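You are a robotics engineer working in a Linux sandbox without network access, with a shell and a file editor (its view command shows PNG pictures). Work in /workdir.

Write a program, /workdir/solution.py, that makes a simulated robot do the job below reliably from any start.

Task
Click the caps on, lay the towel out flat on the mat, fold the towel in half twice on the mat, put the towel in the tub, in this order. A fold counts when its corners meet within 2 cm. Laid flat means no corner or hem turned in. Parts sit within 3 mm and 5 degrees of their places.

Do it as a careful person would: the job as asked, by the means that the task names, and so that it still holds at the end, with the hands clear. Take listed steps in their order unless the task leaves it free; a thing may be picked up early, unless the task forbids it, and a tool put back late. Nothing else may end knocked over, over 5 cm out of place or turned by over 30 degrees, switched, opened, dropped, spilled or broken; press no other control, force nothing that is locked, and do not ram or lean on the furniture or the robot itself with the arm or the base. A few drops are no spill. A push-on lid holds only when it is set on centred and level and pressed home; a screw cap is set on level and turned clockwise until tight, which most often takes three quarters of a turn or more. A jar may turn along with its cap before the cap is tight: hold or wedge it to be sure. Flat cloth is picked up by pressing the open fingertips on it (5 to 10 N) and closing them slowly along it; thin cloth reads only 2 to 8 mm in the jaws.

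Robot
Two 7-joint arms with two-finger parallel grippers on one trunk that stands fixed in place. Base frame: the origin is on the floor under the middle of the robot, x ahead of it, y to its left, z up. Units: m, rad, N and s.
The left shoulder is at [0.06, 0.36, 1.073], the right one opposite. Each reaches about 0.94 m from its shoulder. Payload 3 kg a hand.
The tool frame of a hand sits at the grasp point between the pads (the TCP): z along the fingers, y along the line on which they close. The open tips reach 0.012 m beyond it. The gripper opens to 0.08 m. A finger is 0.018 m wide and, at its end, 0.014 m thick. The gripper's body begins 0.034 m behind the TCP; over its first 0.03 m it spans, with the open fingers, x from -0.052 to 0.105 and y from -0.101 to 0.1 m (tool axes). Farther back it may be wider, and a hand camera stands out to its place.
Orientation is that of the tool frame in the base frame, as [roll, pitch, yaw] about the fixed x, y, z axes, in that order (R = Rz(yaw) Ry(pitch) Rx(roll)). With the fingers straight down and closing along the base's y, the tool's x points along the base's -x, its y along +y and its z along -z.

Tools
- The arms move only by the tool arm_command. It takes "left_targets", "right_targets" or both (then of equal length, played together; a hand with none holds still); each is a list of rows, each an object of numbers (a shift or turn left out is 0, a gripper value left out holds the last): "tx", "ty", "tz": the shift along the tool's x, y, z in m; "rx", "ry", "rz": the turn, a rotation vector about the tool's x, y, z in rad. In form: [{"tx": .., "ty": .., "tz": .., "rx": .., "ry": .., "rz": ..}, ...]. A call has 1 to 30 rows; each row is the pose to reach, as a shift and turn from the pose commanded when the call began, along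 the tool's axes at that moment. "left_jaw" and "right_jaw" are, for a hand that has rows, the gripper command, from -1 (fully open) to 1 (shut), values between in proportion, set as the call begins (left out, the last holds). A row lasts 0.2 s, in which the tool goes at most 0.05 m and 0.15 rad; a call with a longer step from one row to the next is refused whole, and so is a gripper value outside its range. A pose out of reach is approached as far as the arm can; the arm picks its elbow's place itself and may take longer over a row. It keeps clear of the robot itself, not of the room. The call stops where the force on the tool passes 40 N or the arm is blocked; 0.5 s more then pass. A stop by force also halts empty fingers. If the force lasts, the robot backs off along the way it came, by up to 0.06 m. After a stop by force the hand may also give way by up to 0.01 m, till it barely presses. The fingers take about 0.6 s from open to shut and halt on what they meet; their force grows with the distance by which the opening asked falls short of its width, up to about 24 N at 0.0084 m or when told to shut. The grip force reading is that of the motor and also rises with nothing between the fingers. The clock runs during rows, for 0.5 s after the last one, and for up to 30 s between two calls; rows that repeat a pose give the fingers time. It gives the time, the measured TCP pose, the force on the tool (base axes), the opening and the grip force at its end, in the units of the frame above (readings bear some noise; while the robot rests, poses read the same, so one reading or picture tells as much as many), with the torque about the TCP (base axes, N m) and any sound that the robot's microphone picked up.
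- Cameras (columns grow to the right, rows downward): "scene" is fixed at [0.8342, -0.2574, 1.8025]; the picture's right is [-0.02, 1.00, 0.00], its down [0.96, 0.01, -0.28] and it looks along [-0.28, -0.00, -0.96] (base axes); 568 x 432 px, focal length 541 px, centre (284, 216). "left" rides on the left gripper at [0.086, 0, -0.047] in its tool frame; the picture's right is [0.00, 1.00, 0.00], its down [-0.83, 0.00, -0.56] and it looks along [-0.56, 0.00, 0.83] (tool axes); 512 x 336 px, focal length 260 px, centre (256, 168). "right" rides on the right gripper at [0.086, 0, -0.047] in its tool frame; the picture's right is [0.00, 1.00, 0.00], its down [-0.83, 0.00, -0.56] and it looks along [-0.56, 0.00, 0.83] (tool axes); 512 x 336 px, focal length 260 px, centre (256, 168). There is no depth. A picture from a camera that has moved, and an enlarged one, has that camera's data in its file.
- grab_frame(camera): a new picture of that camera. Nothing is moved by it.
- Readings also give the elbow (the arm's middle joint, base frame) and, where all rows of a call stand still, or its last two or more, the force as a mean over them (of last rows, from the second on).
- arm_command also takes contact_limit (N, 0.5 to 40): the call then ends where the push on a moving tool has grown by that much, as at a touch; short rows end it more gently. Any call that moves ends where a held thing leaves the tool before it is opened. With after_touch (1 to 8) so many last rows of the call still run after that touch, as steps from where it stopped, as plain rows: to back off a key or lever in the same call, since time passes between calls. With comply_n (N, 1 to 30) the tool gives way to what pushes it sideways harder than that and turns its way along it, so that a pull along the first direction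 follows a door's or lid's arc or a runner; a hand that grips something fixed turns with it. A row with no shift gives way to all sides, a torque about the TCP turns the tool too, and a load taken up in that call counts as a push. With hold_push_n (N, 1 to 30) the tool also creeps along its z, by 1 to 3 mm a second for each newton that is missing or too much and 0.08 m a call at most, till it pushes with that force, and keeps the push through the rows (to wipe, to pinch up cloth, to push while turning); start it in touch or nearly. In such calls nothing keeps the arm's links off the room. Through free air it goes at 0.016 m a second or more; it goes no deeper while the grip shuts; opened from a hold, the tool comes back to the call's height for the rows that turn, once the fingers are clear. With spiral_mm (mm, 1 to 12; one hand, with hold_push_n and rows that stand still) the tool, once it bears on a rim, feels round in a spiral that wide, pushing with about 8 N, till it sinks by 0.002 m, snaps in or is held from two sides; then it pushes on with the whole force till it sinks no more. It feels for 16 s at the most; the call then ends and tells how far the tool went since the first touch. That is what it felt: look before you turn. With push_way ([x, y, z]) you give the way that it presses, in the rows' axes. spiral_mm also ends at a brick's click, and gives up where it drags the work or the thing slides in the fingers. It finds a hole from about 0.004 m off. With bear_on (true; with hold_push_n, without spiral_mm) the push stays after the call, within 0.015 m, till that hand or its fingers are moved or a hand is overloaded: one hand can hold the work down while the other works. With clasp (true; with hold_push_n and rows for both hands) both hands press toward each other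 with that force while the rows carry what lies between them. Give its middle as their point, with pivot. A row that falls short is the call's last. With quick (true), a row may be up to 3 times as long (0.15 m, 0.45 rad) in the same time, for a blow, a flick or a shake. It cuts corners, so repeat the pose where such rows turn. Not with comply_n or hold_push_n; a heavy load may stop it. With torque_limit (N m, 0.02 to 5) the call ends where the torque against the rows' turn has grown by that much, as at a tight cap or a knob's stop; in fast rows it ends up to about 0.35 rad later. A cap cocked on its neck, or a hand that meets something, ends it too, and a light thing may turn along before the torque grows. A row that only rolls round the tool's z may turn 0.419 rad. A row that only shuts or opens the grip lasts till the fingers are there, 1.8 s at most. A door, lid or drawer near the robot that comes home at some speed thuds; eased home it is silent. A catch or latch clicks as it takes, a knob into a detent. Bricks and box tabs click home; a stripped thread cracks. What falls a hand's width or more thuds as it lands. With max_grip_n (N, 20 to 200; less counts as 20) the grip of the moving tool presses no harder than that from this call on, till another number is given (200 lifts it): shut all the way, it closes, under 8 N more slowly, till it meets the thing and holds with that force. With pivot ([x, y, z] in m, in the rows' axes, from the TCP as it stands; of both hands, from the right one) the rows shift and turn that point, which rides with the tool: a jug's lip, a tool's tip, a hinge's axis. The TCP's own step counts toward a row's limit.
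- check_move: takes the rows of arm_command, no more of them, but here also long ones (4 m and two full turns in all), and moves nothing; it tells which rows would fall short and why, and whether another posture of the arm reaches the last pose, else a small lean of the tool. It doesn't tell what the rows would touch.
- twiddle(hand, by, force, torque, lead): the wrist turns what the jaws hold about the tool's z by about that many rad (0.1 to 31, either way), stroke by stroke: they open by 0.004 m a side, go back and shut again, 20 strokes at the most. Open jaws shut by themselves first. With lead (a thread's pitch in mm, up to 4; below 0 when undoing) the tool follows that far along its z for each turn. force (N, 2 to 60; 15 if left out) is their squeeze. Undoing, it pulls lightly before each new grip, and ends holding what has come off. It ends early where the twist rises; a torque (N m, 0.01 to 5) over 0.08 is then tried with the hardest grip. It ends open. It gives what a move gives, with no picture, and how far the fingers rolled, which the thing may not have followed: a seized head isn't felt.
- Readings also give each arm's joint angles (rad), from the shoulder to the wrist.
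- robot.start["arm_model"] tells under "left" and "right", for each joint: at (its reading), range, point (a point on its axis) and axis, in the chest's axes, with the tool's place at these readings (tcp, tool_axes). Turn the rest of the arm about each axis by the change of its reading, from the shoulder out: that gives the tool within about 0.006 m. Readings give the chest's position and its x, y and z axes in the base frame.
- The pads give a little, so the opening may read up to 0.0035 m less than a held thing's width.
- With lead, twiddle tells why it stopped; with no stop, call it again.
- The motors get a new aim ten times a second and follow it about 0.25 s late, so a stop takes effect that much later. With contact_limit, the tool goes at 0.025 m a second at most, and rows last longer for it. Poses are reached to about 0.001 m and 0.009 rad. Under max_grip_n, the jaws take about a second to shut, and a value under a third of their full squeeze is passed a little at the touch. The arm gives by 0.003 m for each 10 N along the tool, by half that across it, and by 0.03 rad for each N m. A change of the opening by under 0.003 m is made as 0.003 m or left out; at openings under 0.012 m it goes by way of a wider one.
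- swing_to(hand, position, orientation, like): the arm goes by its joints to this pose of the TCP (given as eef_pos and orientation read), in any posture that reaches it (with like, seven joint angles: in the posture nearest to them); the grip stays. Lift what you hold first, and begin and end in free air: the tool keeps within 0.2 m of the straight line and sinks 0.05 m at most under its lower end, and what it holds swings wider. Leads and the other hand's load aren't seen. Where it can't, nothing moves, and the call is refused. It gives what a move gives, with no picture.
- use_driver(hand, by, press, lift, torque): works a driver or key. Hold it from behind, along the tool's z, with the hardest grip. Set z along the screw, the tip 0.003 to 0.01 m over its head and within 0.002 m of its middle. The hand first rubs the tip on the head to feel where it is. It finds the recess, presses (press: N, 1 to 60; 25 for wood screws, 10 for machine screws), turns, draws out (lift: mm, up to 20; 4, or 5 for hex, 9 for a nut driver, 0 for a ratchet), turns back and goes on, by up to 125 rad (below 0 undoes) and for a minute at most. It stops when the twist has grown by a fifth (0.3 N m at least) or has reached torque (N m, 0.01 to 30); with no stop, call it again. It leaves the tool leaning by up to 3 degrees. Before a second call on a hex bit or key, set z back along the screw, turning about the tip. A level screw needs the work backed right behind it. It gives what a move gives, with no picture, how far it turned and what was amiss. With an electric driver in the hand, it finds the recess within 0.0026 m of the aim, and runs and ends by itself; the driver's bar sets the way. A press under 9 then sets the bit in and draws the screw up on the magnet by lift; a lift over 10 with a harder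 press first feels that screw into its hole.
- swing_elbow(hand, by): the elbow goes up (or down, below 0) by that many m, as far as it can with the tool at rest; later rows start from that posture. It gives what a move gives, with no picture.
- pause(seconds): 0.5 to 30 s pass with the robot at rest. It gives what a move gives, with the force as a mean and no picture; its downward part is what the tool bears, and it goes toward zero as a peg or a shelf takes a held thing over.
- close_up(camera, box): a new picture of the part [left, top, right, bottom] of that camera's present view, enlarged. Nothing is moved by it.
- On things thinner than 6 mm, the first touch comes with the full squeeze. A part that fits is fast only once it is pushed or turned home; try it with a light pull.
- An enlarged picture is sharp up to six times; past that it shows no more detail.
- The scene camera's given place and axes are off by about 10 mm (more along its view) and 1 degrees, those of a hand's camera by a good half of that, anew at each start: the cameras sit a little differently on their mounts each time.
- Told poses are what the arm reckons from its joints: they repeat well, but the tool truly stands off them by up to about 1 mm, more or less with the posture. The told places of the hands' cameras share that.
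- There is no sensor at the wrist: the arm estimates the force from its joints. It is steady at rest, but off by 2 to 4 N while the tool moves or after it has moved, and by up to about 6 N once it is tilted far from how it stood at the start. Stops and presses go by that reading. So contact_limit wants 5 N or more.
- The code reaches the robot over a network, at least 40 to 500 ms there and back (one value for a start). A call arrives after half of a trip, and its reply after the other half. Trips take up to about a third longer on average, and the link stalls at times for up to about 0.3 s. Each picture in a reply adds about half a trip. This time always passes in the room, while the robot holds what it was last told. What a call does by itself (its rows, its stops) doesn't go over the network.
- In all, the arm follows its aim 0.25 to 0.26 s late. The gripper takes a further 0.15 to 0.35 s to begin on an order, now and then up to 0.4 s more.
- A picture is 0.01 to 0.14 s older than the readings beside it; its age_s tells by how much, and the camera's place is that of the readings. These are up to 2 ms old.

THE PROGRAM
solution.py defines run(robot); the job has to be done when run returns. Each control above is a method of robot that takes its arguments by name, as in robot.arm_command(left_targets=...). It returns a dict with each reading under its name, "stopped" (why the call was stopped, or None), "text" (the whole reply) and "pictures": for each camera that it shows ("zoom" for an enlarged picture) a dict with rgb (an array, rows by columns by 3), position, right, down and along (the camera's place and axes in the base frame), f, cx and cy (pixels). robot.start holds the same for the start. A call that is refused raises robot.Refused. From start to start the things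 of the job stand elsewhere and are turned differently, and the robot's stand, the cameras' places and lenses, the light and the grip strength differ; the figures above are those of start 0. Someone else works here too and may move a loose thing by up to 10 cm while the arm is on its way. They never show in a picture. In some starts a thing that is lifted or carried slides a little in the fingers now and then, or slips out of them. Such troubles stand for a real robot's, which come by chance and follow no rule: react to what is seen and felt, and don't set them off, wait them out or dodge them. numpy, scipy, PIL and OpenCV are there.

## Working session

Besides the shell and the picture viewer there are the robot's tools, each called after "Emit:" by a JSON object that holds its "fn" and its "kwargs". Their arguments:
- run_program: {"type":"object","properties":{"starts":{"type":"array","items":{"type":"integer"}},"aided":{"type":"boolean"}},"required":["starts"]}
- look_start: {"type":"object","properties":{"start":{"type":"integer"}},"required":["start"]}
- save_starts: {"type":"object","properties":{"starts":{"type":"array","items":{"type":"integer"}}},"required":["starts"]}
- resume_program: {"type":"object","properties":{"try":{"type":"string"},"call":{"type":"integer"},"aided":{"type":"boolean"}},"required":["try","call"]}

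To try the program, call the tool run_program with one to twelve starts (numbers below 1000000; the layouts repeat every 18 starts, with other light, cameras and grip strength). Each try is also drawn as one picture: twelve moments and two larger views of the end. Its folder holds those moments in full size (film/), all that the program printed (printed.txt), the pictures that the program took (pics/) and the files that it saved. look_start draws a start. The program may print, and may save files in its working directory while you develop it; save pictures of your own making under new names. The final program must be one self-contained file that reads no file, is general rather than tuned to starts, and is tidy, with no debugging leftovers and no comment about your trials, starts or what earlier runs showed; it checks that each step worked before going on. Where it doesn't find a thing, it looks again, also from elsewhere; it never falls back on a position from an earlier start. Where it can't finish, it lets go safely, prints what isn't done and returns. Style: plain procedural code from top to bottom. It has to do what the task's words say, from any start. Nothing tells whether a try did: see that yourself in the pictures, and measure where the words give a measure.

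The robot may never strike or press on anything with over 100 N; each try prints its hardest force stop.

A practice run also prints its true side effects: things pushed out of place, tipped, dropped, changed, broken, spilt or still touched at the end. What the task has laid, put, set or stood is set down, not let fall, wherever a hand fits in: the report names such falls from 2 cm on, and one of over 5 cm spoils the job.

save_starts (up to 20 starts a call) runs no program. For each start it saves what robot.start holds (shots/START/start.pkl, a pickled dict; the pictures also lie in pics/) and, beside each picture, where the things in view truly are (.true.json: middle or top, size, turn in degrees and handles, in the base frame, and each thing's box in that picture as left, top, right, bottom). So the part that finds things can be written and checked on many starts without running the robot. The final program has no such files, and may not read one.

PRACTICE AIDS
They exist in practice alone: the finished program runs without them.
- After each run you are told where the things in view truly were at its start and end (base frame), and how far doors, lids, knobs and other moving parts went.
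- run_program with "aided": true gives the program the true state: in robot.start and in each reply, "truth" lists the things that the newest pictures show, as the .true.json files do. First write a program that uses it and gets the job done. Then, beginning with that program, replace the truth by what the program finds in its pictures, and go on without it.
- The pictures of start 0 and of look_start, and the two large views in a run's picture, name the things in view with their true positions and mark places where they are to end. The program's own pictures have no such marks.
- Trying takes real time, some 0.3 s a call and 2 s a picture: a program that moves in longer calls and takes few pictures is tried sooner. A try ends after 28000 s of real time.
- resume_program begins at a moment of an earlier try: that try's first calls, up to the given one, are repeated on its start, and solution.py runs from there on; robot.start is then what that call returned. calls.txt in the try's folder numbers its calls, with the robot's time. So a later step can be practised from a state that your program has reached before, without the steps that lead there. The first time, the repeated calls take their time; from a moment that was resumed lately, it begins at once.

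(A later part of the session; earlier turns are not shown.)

View /workdir/pics/m.png

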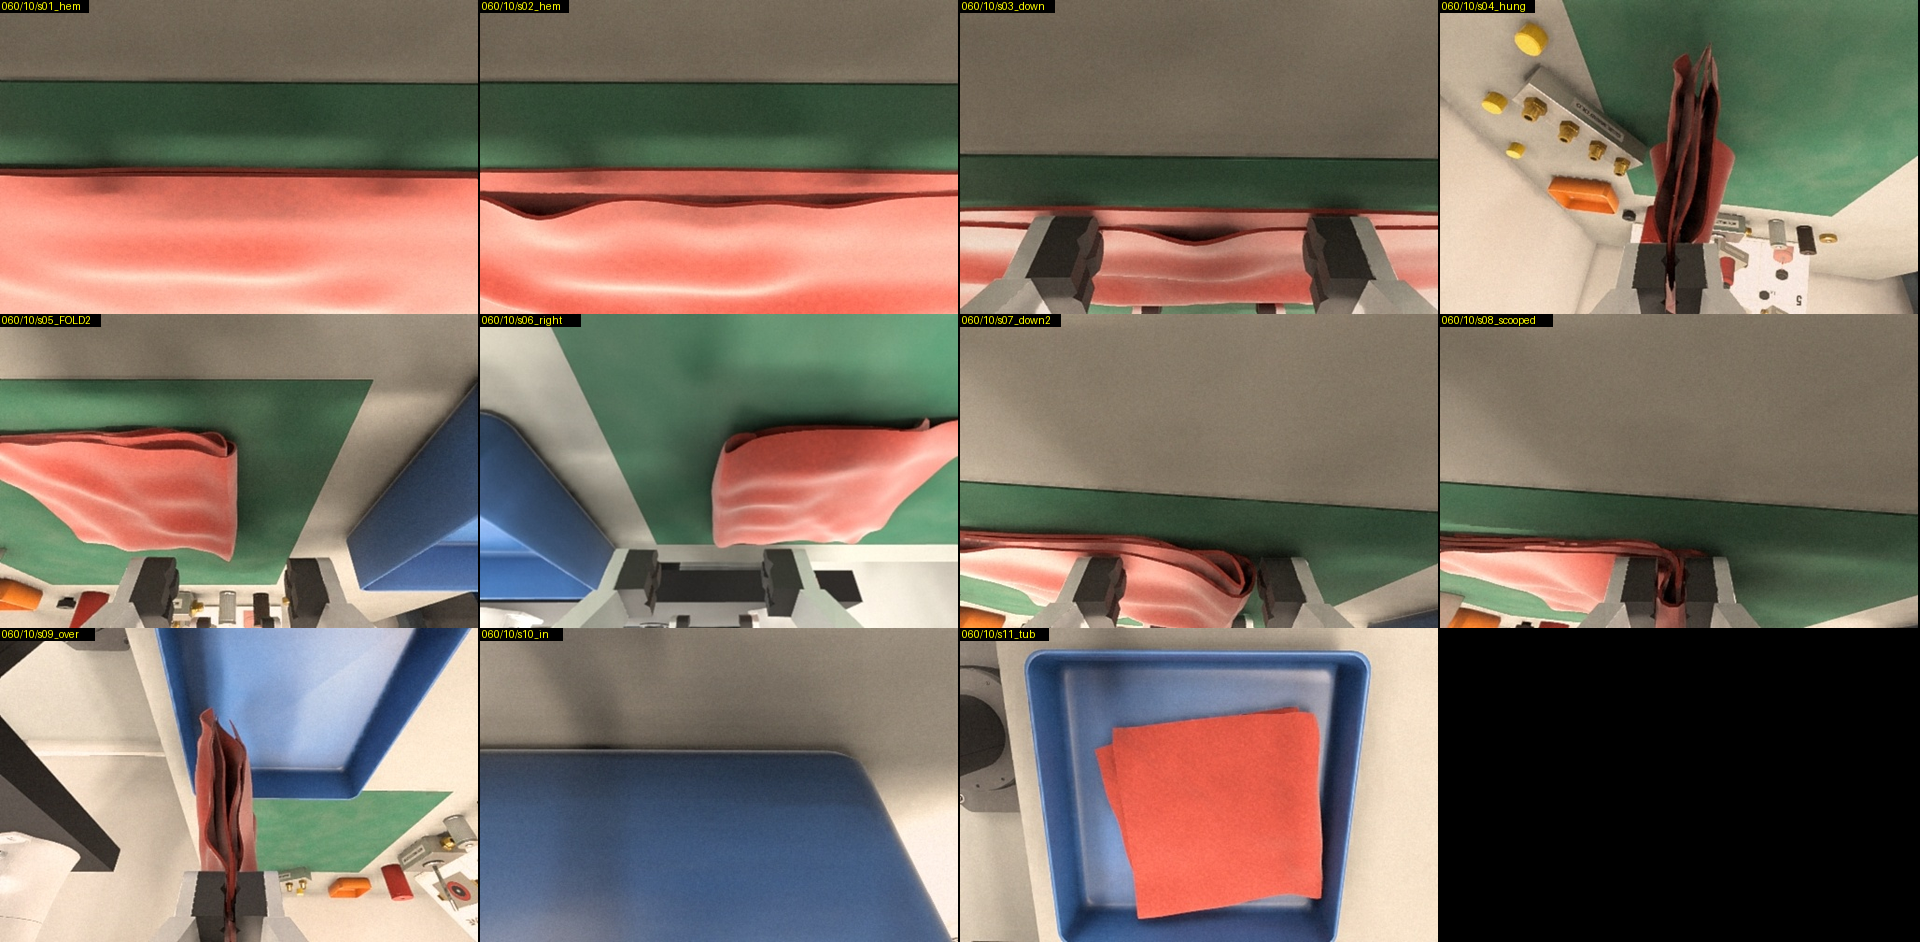

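```bash
cd /workdir && ls src dev && wc -l src/*.py && cat dev/mk.sh && cat src/a_base.py
```

```text
dev:
a_base_geo.py
c_cloth_v1.py
c_cloth_v2.py
c_cloth_v3.py
c_cloth_v4.py
c_cloth_v5.py
cache.py
d_fold_v1.py
dev.py
e0.py
e1.py
e2.py
e3.py
e4.py
e5.py
fl.py
grid.py
kin.py
lg.py
lib0.py
logp.py
mk.sh
mont.py
notes.sh
off.py
st.py
t1.py
t10.py
t11.py
t12.py
t13.py
t14.py
t15.py
t16.py
t17.py
t18.py
t19.py
t2.py
t3.py
t4.py
t5.py
t6.py
t7.py
t8.py
t9.py
t_kin.py
viz.py
w1.py
w2.py
x1.py
x2.py
x3.py
x4.py
x5.py
x6.py
x7.py
x8.py
y1.py
y2.py
y3.py
y4.py
z1.py
z2.py
z3.py
z4.py
z5.py
z6.py
z7.py
z8.py
z9.py
zc.py
zm.py

src:
a_base.py
b_caps.py
c_cloth.py
d_fold.py
  512 src/a_base.py
  265 src/b_caps.py
  556 src/c_cloth.py
  179 src/d_fold.py
 1512 total
#!/bin/bash
cd /workdir; rm -rf dev/lock*; cat src/[a-y]_*.py dev/dev.py "$@" > solution.py; python3 -m py_compile solution.py; date
"""Click the port caps on, lay the towel flat on the mat, fold it twice and put it in the tub.

A hand's pose is [x, y, z, yaw, lean_x, lean_y]: the TCP, the turn about the vertical (0: closing
along y, camera on the robot's side) and how far the fingers lean toward +x and +y (rad).
"""
import itertools
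from types import SimpleNamespace

import cv2
import numpy as np
from scipy.optimize import least_squares
from scipy.spatial.transform import Rotation

TABLE = 0.74
MAT_TOP = 0.741
MAT_SIDE = 0.36
TIP = 0.012                     # the fingertips reach this far beyond the TCP
SIDES = ("left", "right")
OTHER = {"left": "right", "right": "left"}
INWARD = {"left": -1, "right": 1}
CHEST = np.array([0.0, 0.0, 1.073])
SHOULDER = {side: CHEST + [0.06, -0.36 * INWARD[side], 0.0] for side in SIDES}
FINGERS_DOWN = np.diag([-1.0, 1.0, -1.0])

# The bench around the mat's middle, as boxes (x from, x to, y from, y to, top).
BENCH = np.array([
    [-2.0, 2.0, -1.0, -0.395, 3.0],         # wall
    [-0.35, 1.0, 0.555, 1.5, 0.88],         # side counter
    [-0.15, 0.6, 0.585, 1.5, 0.96],         # things on the counter
    [0.05, 0.6, 0.61, 1.5, 1.22],           # press
    [0.33, 0.7, -0.21, 0.21, 1.01],         # leaflet
    [0.22, 0.27, -0.165, -0.115, 0.815],    # filter bell
    [0.22, 0.29, -0.09, 0.06, 0.78],        # filter base
    [0.245, 0.265, -0.025, -0.005, 0.867],  # its stem
    [0.22, 0.25, 0.085, 0.115, 0.79],       # new screen
    [0.235, 0.265, 0.145, 0.175, 0.79],     # burnt screen
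    [0.26, 0.30, 0.20, 0.24, 0.751],        # screen retainer
    [0.135, 0.225, -0.33, -0.21, 0.77],     # scrap tray
])

W = SimpleNamespace()           # the robot, its last readings and what has been found so far


class Unfinished(Exception):
    """A step could not be done."""


# ---------------------------------------------------------------- geometry

def unit(v):
    v = np.asarray(v, float)
    return v / max(np.linalg.norm(v), 1e-9)


def heading(v):
    return float(np.arctan2(v[1], v[0]))


def toward(angle):
    return np.array([np.cos(angle), np.sin(angle)])


def left_of(v):
    return np.array([-v[1], v[0]])


def wrap(angle, period=2 * np.pi):
    return (angle + period / 2) % period - period / 2


def pose_at(xy, z, yaw=0.0, lean=(0.0, 0.0)):
    return np.array([xy[0], xy[1], z, yaw, lean[0], lean[1]], float)


def raised(pose, by):
    return pose + [0, 0, by, 0, 0, 0]


def axes_of(pose):
    """The tool's axes at a pose, or at each of several."""
    pose = np.asarray(pose)
    lean = Rotation.from_rotvec(pose[..., [5, 4, 3]] * [1, -1, 0])
    return (lean * Rotation.from_rotvec(pose[..., 3:4] * [0, 0, 1])).as_matrix() @ FINGERS_DOWN


# ---------------------------------------------------------------- room for the arms

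def arm_frames(side, joints):
    """For rows of joint angles: a point on each joint's axis, the axes, the TCP and the tool's axes."""
    model = W.robot.start["arm_model"][side]
    turn, shift = np.tile(np.eye(3), (len(joints), 1, 1)), np.tile(CHEST, (len(joints), 1))
    points, axes = [], []
    for angle, point, axis in zip((joints - model["at"]).T, model["point"], model["axis"]):
        points.append(turn @ point + shift)
        axes.append(turn @ axis)
        cross = np.cross(np.eye(3), axis)
        angle = angle[:, None, None]
        turn = turn @ (np.eye(3) + np.sin(angle) * cross + (1 - np.cos(angle)) * (cross @ cross))
        shift = points[-1] - turn @ point
    return (np.stack(points, 1), np.stack(axes, 1), turn @ model["tcp"] + shift,
            turn @ np.transpose(model["tool_axes"]))


def posture(side, poses, tuck=0.0):
    """Joint angles for poses, with the elbow up and `tuck` m inward, and how far each falls short."""
    poses = np.atleast_2d(poses)
    wanted, limits = axes_of(poses), np.array(W.robot.start["arm_model"][side]["range"])
    out = poses[:, :2] - 0.207 * wanted[:, :2, 2] - SHOULDER[side][:2]
    bearing = np.arctan2(out[:, 1], out[:, 0])
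    inward = INWARD[side] * np.c_[-np.sin(bearing), np.cos(bearing), 0 * bearing]
    joints = np.tile([8 * tuck, 0.4, -8 * tuck, 2.0, 0.0, 0.8, 0.0], (len(poses), 1))
    joints[:, 0] += INWARD[side] * bearing
    joints[:, 6] += INWARD[side] * (bearing - poses[:, 3])
    easy = np.diag([0, 0, 0.002, 0, 0.004, 0, 0])
    for _ in range(16):
        points, axes, tcp, tool = arm_frames(side, joints)
        miss = np.c_[poses[:, :3] - tcp, 0.15 * np.cross(tool, wanted, axis=1).sum(2)]
        elbow = np.cross(axes, points[:, 3:4] - points) @ inward[..., None] * (np.arange(7) < 3)[:, None]
        slopes = np.concatenate([np.cross(axes, tcp[:, None] - points), 0.3 * axes, 0.06 * elbow,
                                 np.broadcast_to(easy, (len(poses), 7, 7))], 2)
        errors = np.c_[miss, 0.06 * (tuck - ((points[:, 3] - SHOULDER[side]) * inward).sum(1)), -joints @ easy]
        change = np.linalg.solve(slopes @ slopes.transpose(0, 2, 1) + 2e-5 * np.eye(7), slopes @ errors[..., None])[..., 0]
        joints = joints + change / np.maximum(1, abs(change).max(1, keepdims=True) / 0.4)
        joints = np.clip(joints, limits[:, 0] + [0.1, 0.1, 0.1, 0.55, 0.1, 0.1, 0.1], limits[:, 1] - 0.06)
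    return joints, np.linalg.norm(miss, axis=1)


def followed(side, joints, start, end):
    """The postures that the arm passes on a straight way, and how far it falls short at the end."""
    limits = np.array(W.robot.start["arm_model"][side]["range"])
    steps = 2 + int(np.linalg.norm(end[:3] - start[:3]) / 0.02 + np.linalg.norm(end[3:] - start[3:]) / 0.1)
    poses, path = np.linspace(start, end, steps), []
    for position, wanted in zip(poses[:, :3], axes_of(poses)):
        for _ in range(3):
            points, axes, tcp, tool = (part[0] for part in arm_frames(side, joints[None]))
            miss = np.r_[position - tcp, 0.5 * np.cross(tool, wanted, axis=0).sum(1)]
            free = (joints > limits[:, 0]) & (joints < limits[:, 1])
            slopes = np.c_[np.cross(axes, tcp - points), axes] * np.where(free, 1, 0.1)[:, None]
            change = slopes @ np.linalg.solve(slopes.T @ slopes + 1e-4 * np.eye(6), miss)
            joints = np.clip(joints + change * np.where(free, 1, 0.1), limits[:, 0], limits[:, 1])
        path.append(joints)
    return np.array(path), float(np.linalg.norm(miss * [1, 1, 1, 0.2, 0.2, 0.2]))


def hand_balls(gap):
    """Balls (x, y, z, radius) in tool axes that cover the hand; the last six are the fingers."""
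    balls = [(x, y, z, 0.008) for x in (-0.018, 0.018) for y in np.linspace(-0.093, 0.093, 11)
             for z in (-0.042, -0.09)]
    balls += [(-0.044, y, z, 0.008) for y in (-0.01, 0.01) for z in (-0.046, -0.07)]
    balls += [(0.09, 0, -0.054, 0.02), (0.055, 0, -0.068, 0.012), (0, 0, -0.13, 0.048)]
    balls += [(0, way * (gap / 2 + out), z, 0.009) for way in (-1, 1)
              for out, z in ((0.006, 0.002), (0.008, -0.012), (0.016, -0.027))]
    return np.array(balls)


def arm_balls(side, joints, gap):
    """For rows of joint angles, the centres and radii of balls that cover the links and the hand."""
    points, axes, tcp, tool = arm_frames(side, joints)
    elbow, wrist, forearm, along = points[:, 3], points[:, 5], INWARD[side] * axes[:, 4], tool[..., 2]
    across = -INWARD[side] * np.cross(along, tcp - wrist) / 0.088
    links = [(tcp - 0.207 * along, 0.05), (tcp - 0.257 * along, 0.048), (wrist, 0.06),
             (wrist + 0.075 * across, 0.055), (wrist - 0.12 * forearm + 0.07 * across, 0.04),
             (wrist - 0.24 * forearm, 0.065), (elbow + 0.065 * axes[:, 3], 0.065),
             (elbow - 0.065 * axes[:, 3], 0.065)]
    hand = hand_balls(gap)
    centres = np.concatenate([np.stack([centre for centre, _ in links], 1),
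                              tcp[:, None] + hand[:, :3] @ tool.transpose(0, 2, 1)], 1)
    return centres, np.r_[[radius + 0.01 for _, radius in links], hand[:, 3]]


def box_gap(centres, radii, boxes):
    """For each set of balls, the least distance to boxes that stand up from the floor."""
    p = centres[..., None, :]
    d = np.stack([np.maximum(boxes[:, 0] - p[..., 0], p[..., 0] - boxes[:, 1]),
                  np.maximum(boxes[:, 2] - p[..., 1], p[..., 1] - boxes[:, 3]),
                  p[..., 2] - boxes[:, 4]], -1)
    outside = np.linalg.norm(np.maximum(d, 0), axis=-1) + np.minimum(d.max(-1), 0)
    return (outside - radii[:, None]).min((-1, -2))


def clearance(side, joints, gap=0.0, things=None):
    """For rows of joint angles, the arm's least distance from the bench and the things on it."""
    centres, radii = arm_balls(side, joints, gap)
    gaps = [box_gap(centres - [*W.mat, 0], radii, BENCH), (centres[..., 2] - radii)[:, :-6].min(1) - TABLE + 0.004]
    for middle, yaw, boxes in W.things.values() if things is None else things:
        turn = Rotation.from_rotvec([0, 0, yaw]).as_matrix()
        gaps.append(box_gap((centres - [*middle, 0]) @ turn, radii, boxes))
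    return np.min(gaps, 0)


def room(side, poses, gap=0.0, things=None, tuck=0.0):
    """The clearance at each pose; below zero also where the pose is out of reach."""
    joints, miss = posture(side, poses, tuck)
    return np.where(miss < 0.001, clearance(side, joints, gap, things), -0.01 - miss)


def room_between(joints):
    """The least distance between the two arms, for rows of joint angles ({side: rows})."""
    (a, a_radii), (b, b_radii) = (arm_balls(side, np.atleast_2d(joints[side]), 0.05) for side in SIDES)
    return (np.linalg.norm(a[:, :, None] - b[:, None], axis=-1) - a_radii[:, None] - b_radii).min((1, 2))


def way_room(ways, starts):
    """The least room that the arms have on their ways ({side: poses}) from postures ({side: joints})."""
    paths, space = {side: joints_of(side) for side in SIDES}, 0.012
    for side, way in ways.items():
        path = [starts[side][None]]
        for start, end in zip(way, way[1:]):
            leg, miss = followed(side, path[-1][-1], start, end)
            path.append(leg[np.linspace(0, len(leg) - 1, 7, dtype=int)[1:]])
            space = min(space, 0.012 - 3 * max(miss - 0.002, 0))
        paths[side] = np.vstack(path)
        space = min(space, clearance(side, paths[side], 0.03).min())
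    return min(space, room_between(paths).min())


def within_reach(side, pose):
    """The pose, leaned away from the shoulder as far as is needed to reach it."""
    out = unit(pose[:2] - SHOULDER[side][:2])
    leaned = pose + np.outer(np.arange(0, 1.2, 0.05), [0, 0, 0, 0, *out])
    if np.linalg.norm(pose[:3] - SHOULDER[side]) < 0.55:
        return pose
    return leaned[np.maximum(posture(side, leaned)[1], 0.0008).argmin()]


# ---------------------------------------------------------------- motion

def call(control, **arguments):
    reply = getattr(W.robot, control)(**arguments)
    W.now.update(reply)
    W.snaps += "snap" in reply.get("heard", "")
    return reply


def measured(side):
    axes = Rotation.from_euler("xyz", W.now[side + "_orientation"]).as_matrix()
    return np.array(W.now[side + "_eef_pos"]), axes


def joints_of(side):
    return np.array(W.now[side + "_joint angles"])


def pose_of(side):
    position, axes = measured(side)
    lean = unit(axes[:2, 2]) * np.arccos(np.clip(-axes[2, 2], -1, 1))
    upright = axes_of(pose_at((0, 0), 0, 0, lean)) @ FINGERS_DOWN
    yaw = heading(-(upright.T @ axes)[:, 0])
    guess = heading(position - SHOULDER[side]) - INWARD[side] * joints_of(side)[6]
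    return np.array([*position, guess + wrap(yaw - guess), *lean])


def opening(side):
    return W.now[side + "_finger_gap"]


def jaw_value(gap):
    return float(np.clip(1 - gap / 0.04, -1, 1))


def row_to(origin, pose):
    position, axes = origin
    shift = axes.T @ (pose[:3] - position)
    turn = Rotation.from_matrix(axes.T @ axes_of(pose)).as_rotvec()
    return dict(zip(("tx", "ty", "tz", "rx", "ry", "rz"), map(float, (*shift, *turn))))


def move(ways, step=0.045, gaps=None, rest=0, **options):
    """Take hands through their poses together ({side: poses}); returns why it stopped, if it did."""
    ways = {side: np.vstack([pose_of(side), poses]) for side, poses in ways.items()}
    legs = np.diff(np.stack(list(ways.values())), axis=1)
    cost = np.maximum(np.linalg.norm(legs[..., :3], axis=-1) / step,
                      np.linalg.norm(legs[..., 3:], axis=-1) / 0.13).max(0) + 1e-6
    knots = np.r_[0, np.cumsum(cost)]
    times = np.linspace(0, knots[-1], int(np.ceil(knots[-1])) + 1)[1:]
    times = np.r_[times, [knots[-1]] * rest]
    paths = {side: np.stack([np.interp(times, knots, column) for column in way.T], 1)
             for side, way in ways.items()}
    origins = {side: measured(side) for side in ways}
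    options.update({side + "_jaw": jaw_value(gap) for side, gap in (gaps or {}).items()})
    for first in range(0, len(times), 30):
        part = {side: path[first:first + 30] for side, path in paths.items()}
        rows = {side + "_targets": [row_to(origins[side], pose) for pose in part[side]] for side in ways}
        stopped = call("arm_command", **rows, **options)["stopped"]
        if stopped:
            return stopped
        origins = {side: (part[side][-1, :3], axes_of(part[side][-1])) for side in ways}
    return None


def stand(sides, rows=1, gap=None, **options):
    """Keep hands where they are for some rows, with a new opening if one is given."""
    for side in sides:
        options[side + "_targets"] = [{"tz": 0.0}] * rows
        if gap is not None:
            options[side + "_jaw"] = jaw_value(gap)
    return call("arm_command", **options)


def swing(side, pose, joints):
    """Take a hand to a pose by its joints, so that the arm ends in a known posture."""
    angles = Rotation.from_matrix(axes_of(pose)).as_euler("xyz")
    try:
        call("swing_to", hand=side, position=pose[:3].tolist(), orientation=angles.tolist(), like=joints.tolist())
    except W.robot.Refused as e:
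        say('REFUSED', e)
        move({side: pose})


def travel(side, goal, gap=None, height=0.90, tuck=0.0, above=0.0):
    """Take a hand to a pose, or to a point `above` it, by a way that is clear of the room and the other arm."""
    here, hover, ways = pose_of(side), raised(goal, above), []
    arrived = followed(side, posture(side, goal, tuck)[0][0], goal, hover)[0][-1]
    for lift, inset in ((0, 0), (0, 0.05), (0.03, 0.05), (0.03, 0.1), (0.08, 0.1), (0.15, 0.15)):
        ends, legs, short = [], [], 0.0
        for pose, joints in ((here, joints_of(side)), (hover, arrived)):
            end = pose.copy()
            if end[2] < height + lift + 0.03 * bool(inset):
                end[:3] = *(end[:2] + inset * unit(W.mat + [-0.05, 0] - end[:2])), max(end[2], height + lift)
                end = within_reach(side, end)
            leg, miss = followed(side, joints, pose, end)
            ends, legs, short = ends + [end], legs + [leg], max(short, miss - 0.002)
        path = np.vstack([legs[0][1:], np.linspace(legs[0][-1], legs[1][-1], 16), legs[1][:0:-1]])
        crossing = slice(len(legs[0]), len(legs[0]) + 14)
        space = min(clearance(side, path[crossing], 0.06).min(), clearance(side, path).min() + 0.012, 0.012,
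                    room_between({side: path, OTHER[side]: joints_of(OTHER[side])}).min() + 0.02) - 3 * short
        ways.append((space, ends, legs[1][-1]))
        if space == 0.012:
            break
    space, ends, joints = max(ways, key=lambda way: way[0])
    if space < 0.008: say('tight way', space)
    if np.linalg.norm(ends[0] - here) > 0.005:
        move({side: ends[0]})
    swing(side, ends[1], joints)
    if gap is not None or np.linalg.norm(ends[1] - hover) > 0.001:
        move({side: hover}, gaps=None if gap is None else {side: gap})


def parking(side):
    """A pose from which the arm hides nothing on the mat and leaves the other arm its room."""
    if side == "left":
        return pose_at((0.38, W.mat[1] + 0.56), 1.08, -np.pi / 2)
    return pose_at((0.44, min(W.mat[1] - 0.22, -0.37)), 1.02)


def holds_cloth(side):
    return 0.0011 < opening(side) < 0.013


def park(*sides):
    """Take hands out of the way, unless they hold the towel."""
    for side in sides:
        if not holds_cloth(side) and np.linalg.norm(pose_of(side)[:3] - parking(side)[:3]) > 0.01:
            travel(side, parking(side))


# ---------------------------------------------------------------- cameras

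def colour_cast(rgb):
    """The tint that a camera gives to the grey things which fill most of its view."""
    pixels = cv2.blur(rgb.astype(np.float32), (5, 5))[::4, ::4].reshape(-1, 3)
    pixels = pixels[(pixels.min(1) > 50) & (pixels.max(1) < 245)]
    tints, cast = pixels / pixels.mean(1, keepdims=True), np.ones(3, np.float32)
    for spread in (0.16, 0.08, 0.04):
        grey = abs(tints - cast).max(1) < spread
        if grey.sum() > 100:
            cast = np.median(tints[grey], 0)
    return cast


def corrected(picture, camera, error=None):
    """A picture with its camera's true place, from the error of the mount (turn, shift)."""
    error = W.error[camera] if error is None else error
    axes = np.stack([picture["right"], picture["down"], picture["along"]], 1)
    return SimpleNamespace(rgb=picture["rgb"], told=picture, camera=camera, f=picture["f"],
                           centre=np.array([picture["cx"], picture["cy"]]) - 0.5,
                           eye=picture["position"] + axes @ error[3:],
                           axes=axes @ cv2.Rodrigues(np.array(error[:3], float))[0])


def look(camera):
    return corrected(call("grab_frame", camera=camera)["pictures"][camera], camera)


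def expected_view(side, position, axes):
    """The camera of a hand whose tool is at this position, with these axes."""
    start = W.robot.start
    view = corrected(start["pictures"][side], side)
    turn = axes @ Rotation.from_euler("xyz", start[side + "_orientation"]).as_matrix().T
    view.eye, view.axes = position + turn @ (view.eye - start[side + "_eef_pos"]), turn @ view.axes
    return view


def close_look(camera, points, margin):
    """An enlarged picture of the part of a hand camera's view that holds the points."""
    view = expected_view(camera, *measured(camera))
    pixels, size = project(view, points), np.array(view.rgb.shape[1::-1])
    low = np.clip(pixels.min(0) - margin, 0, size - 40)
    high = np.clip(pixels.max(0) + margin, low + 40, size)
    reply = call("close_up", camera=camera, box=[int(v) for v in (*low, *high)])
    return corrected(reply["pictures"]["zoom"], camera)


def project(view, points):
    local = (np.asarray(points, float) - view.eye) @ view.axes
    return view.centre + view.f * local[..., :2] / np.maximum(local[..., 2:], 1e-3)


def on_plane(view, pixels, z):
    flat = (np.asarray(pixels, float) - view.centre) / view.f
    rays = np.concatenate([flat, np.ones_like(flat[..., :1])], -1) @ view.axes.T
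    return view.eye[:2] + rays[..., :2] * (z - view.eye[2]) / np.minimum(rays[..., 2:], -1e-3)


def from_above(view, image, corner, size, z, cell):
    """An image of the view laid onto the plane at z: rows run along x, columns along y."""
    x, y = np.meshgrid(*(corner[i] + np.arange(0, size[i], cell) for i in (0, 1)), indexing="ij")
    pixels = project(view, np.stack([x, y, np.full_like(x, z)], -1)).astype(np.float32)
    return cv2.remap(image, pixels[..., 0], pixels[..., 1], cv2.INTER_LINEAR)


def channels(view):
    smooth = cv2.GaussianBlur(view.rgb.astype(np.float32), (0, 0), 0.7) / W.cast[view.camera]
    return smooth[..., 0], smooth[..., 1], smooth[..., 2]


def contours_of(mask, least=0):
    found = cv2.findContours(mask.astype(np.uint8), cv2.RETR_EXTERNAL, cv2.CHAIN_APPROX_NONE)[0]
    return sorted((c[:, 0] for c in found if cv2.contourArea(c) > least), key=cv2.contourArea, reverse=True)


def looking(side, target, yaw, distance, slant):
    """The pose from which the hand's camera sees a point, looking `slant` off the vertical."""
    pose = pose_at(target, 0, yaw, (slant - 0.597) * toward(yaw))
    sight = np.r_[np.sin(slant) * toward(yaw), -np.cos(slant)]
    pose[:3] = np.r_[target[:2], TABLE] - distance * sight - axes_of(pose) @ [0.086, 0, -0.047]
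    return within_reach(side, pose)


# ---------------------------------------------------------------- the mat, and the cameras' true places

def greenness(view):
    r, g, b = channels(view)
    return np.where(g > 0.93 * b, (g - r) / (g + r + 10), 0).astype(np.float32)


def rough_mat(views):
    """The middle of the square that holds the most green, or None."""
    corner, cell = np.array([0.1, -1.0]), 0.004
    green = np.max([from_above(view, greenness(view), corner, (1.0, 1.6), MAT_TOP, cell) > 0.16
                    for view in views], 0)
    cover = cv2.blur(green.astype(np.float32), (int(MAT_SIDE / cell),) * 2, borderType=cv2.BORDER_CONSTANT)
    if cover.max() < 0.4:
        return None
    return corner + cell * np.argwhere(cover > cover.max() - 0.01).mean(0)


def mat_edge(view):
    """Pixels on the outline of the mat."""
    r, g, _ = channels(view)
    excess = (g - r) * cv2.dilate(np.uint8(greenness(view) > 0.16), np.ones((5, 5)))
    plateau = cv2.dilate(cv2.blur(excess, (3, 3)), np.ones((9, 9)))
    outline = contours_of(cv2.resize(excess - 0.5 * plateau, None, fx=2, fy=2) > 0)[0][::6] / 2 - 0.25
    inside = (outline > 2).all(1) & (outline < np.array(view.rgb.shape[1::-1]) - 3).all(1)
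    return outline[inside]


def fit_cameras(views):
    """Fit the mat's place, the hand cameras' mounts and the blur of edges to the mat's outline."""
    edges = [(SIDES.index(view.camera), view.told, mat_edge(view)) for view in views]

    def misfit(x):
        parts = [x[2:3] / 0.002, x[3:15] / np.tile([0.02] * 3 + [0.01] * 3, 2) * 0.3]
        for index, told, pixels in edges:
            view = corrected(told, SIDES[index], x[3 + 6 * index:9 + 6 * index])
            points = on_plane(view, pixels, MAT_TOP)
            local = (points - x[:2]) @ np.array([toward(x[2]), left_of(toward(x[2]))]).T
            distance = np.hypot(np.linalg.norm(points - view.eye[:2], axis=1), view.eye[2] - MAT_TOP)
            parts.append((abs(local).max(1) - MAT_SIDE / 2) * view.f / distance + 100 * x[15])
        return np.concatenate(parts)

    x = np.r_[W.mat, 0, W.error["left"], W.error["right"], 0.005]
    for scale in (10, 3, 1, 0.5):
        x = least_squares(misfit, x, loss="cauchy", f_scale=scale, x_scale=0.01, max_nfev=25).x
    W.mat, W.error["left"], W.error["right"] = x[:2], x[3:9], x[9:15]
    return np.mean(abs(misfit(x)) < 1)


def find_mat():
    views = [corrected(W.robot.start["pictures"][name], name) for name in W.error]
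    W.mat = rough_mat(views)
    if W.mat is None:
        move({side: pose_at((0.42, SHOULDER[side][1] * 0.9), 1.12) for side in SIDES})
        W.mat = rough_mat([look(name) for name in W.error])
    if W.mat is None:
        raise Unfinished("the mat was not found")
    sights = {"left": [((-0.05, 0.06), -1.5, 0.40), ((-0.08, 0.08), -0.8, 0.36), ((-0.13, 0.14), 0.3, 0.2)],
              "right": [((-0.05, -0.03), 0.0, 0.42), ((-0.10, 0.02), 1.2, 0.30), ((-0.12, -0.13), -1.2, 0.2)]}
    views = []
    for side in SIDES:
        park(OTHER[side])
        for offset, yaw, distance in sights[side]:
            travel(side, looking(side, W.mat + offset, yaw, distance, 0.5))
            views.append(look(side))
    if fit_cameras(views) < 0.5:
        raise Unfinished("the mat's outline does not fit the pictures")


def begin(robot):
    W.robot, W.now, W.things, W.snaps = robot, dict(robot.start), {}, 0
    W.error = {name: np.zeros(6) for name in ("scene", *SIDES)}
    W.cast = {name: colour_cast(robot.start["pictures"][name]["rgb"]) for name in W.error}
```

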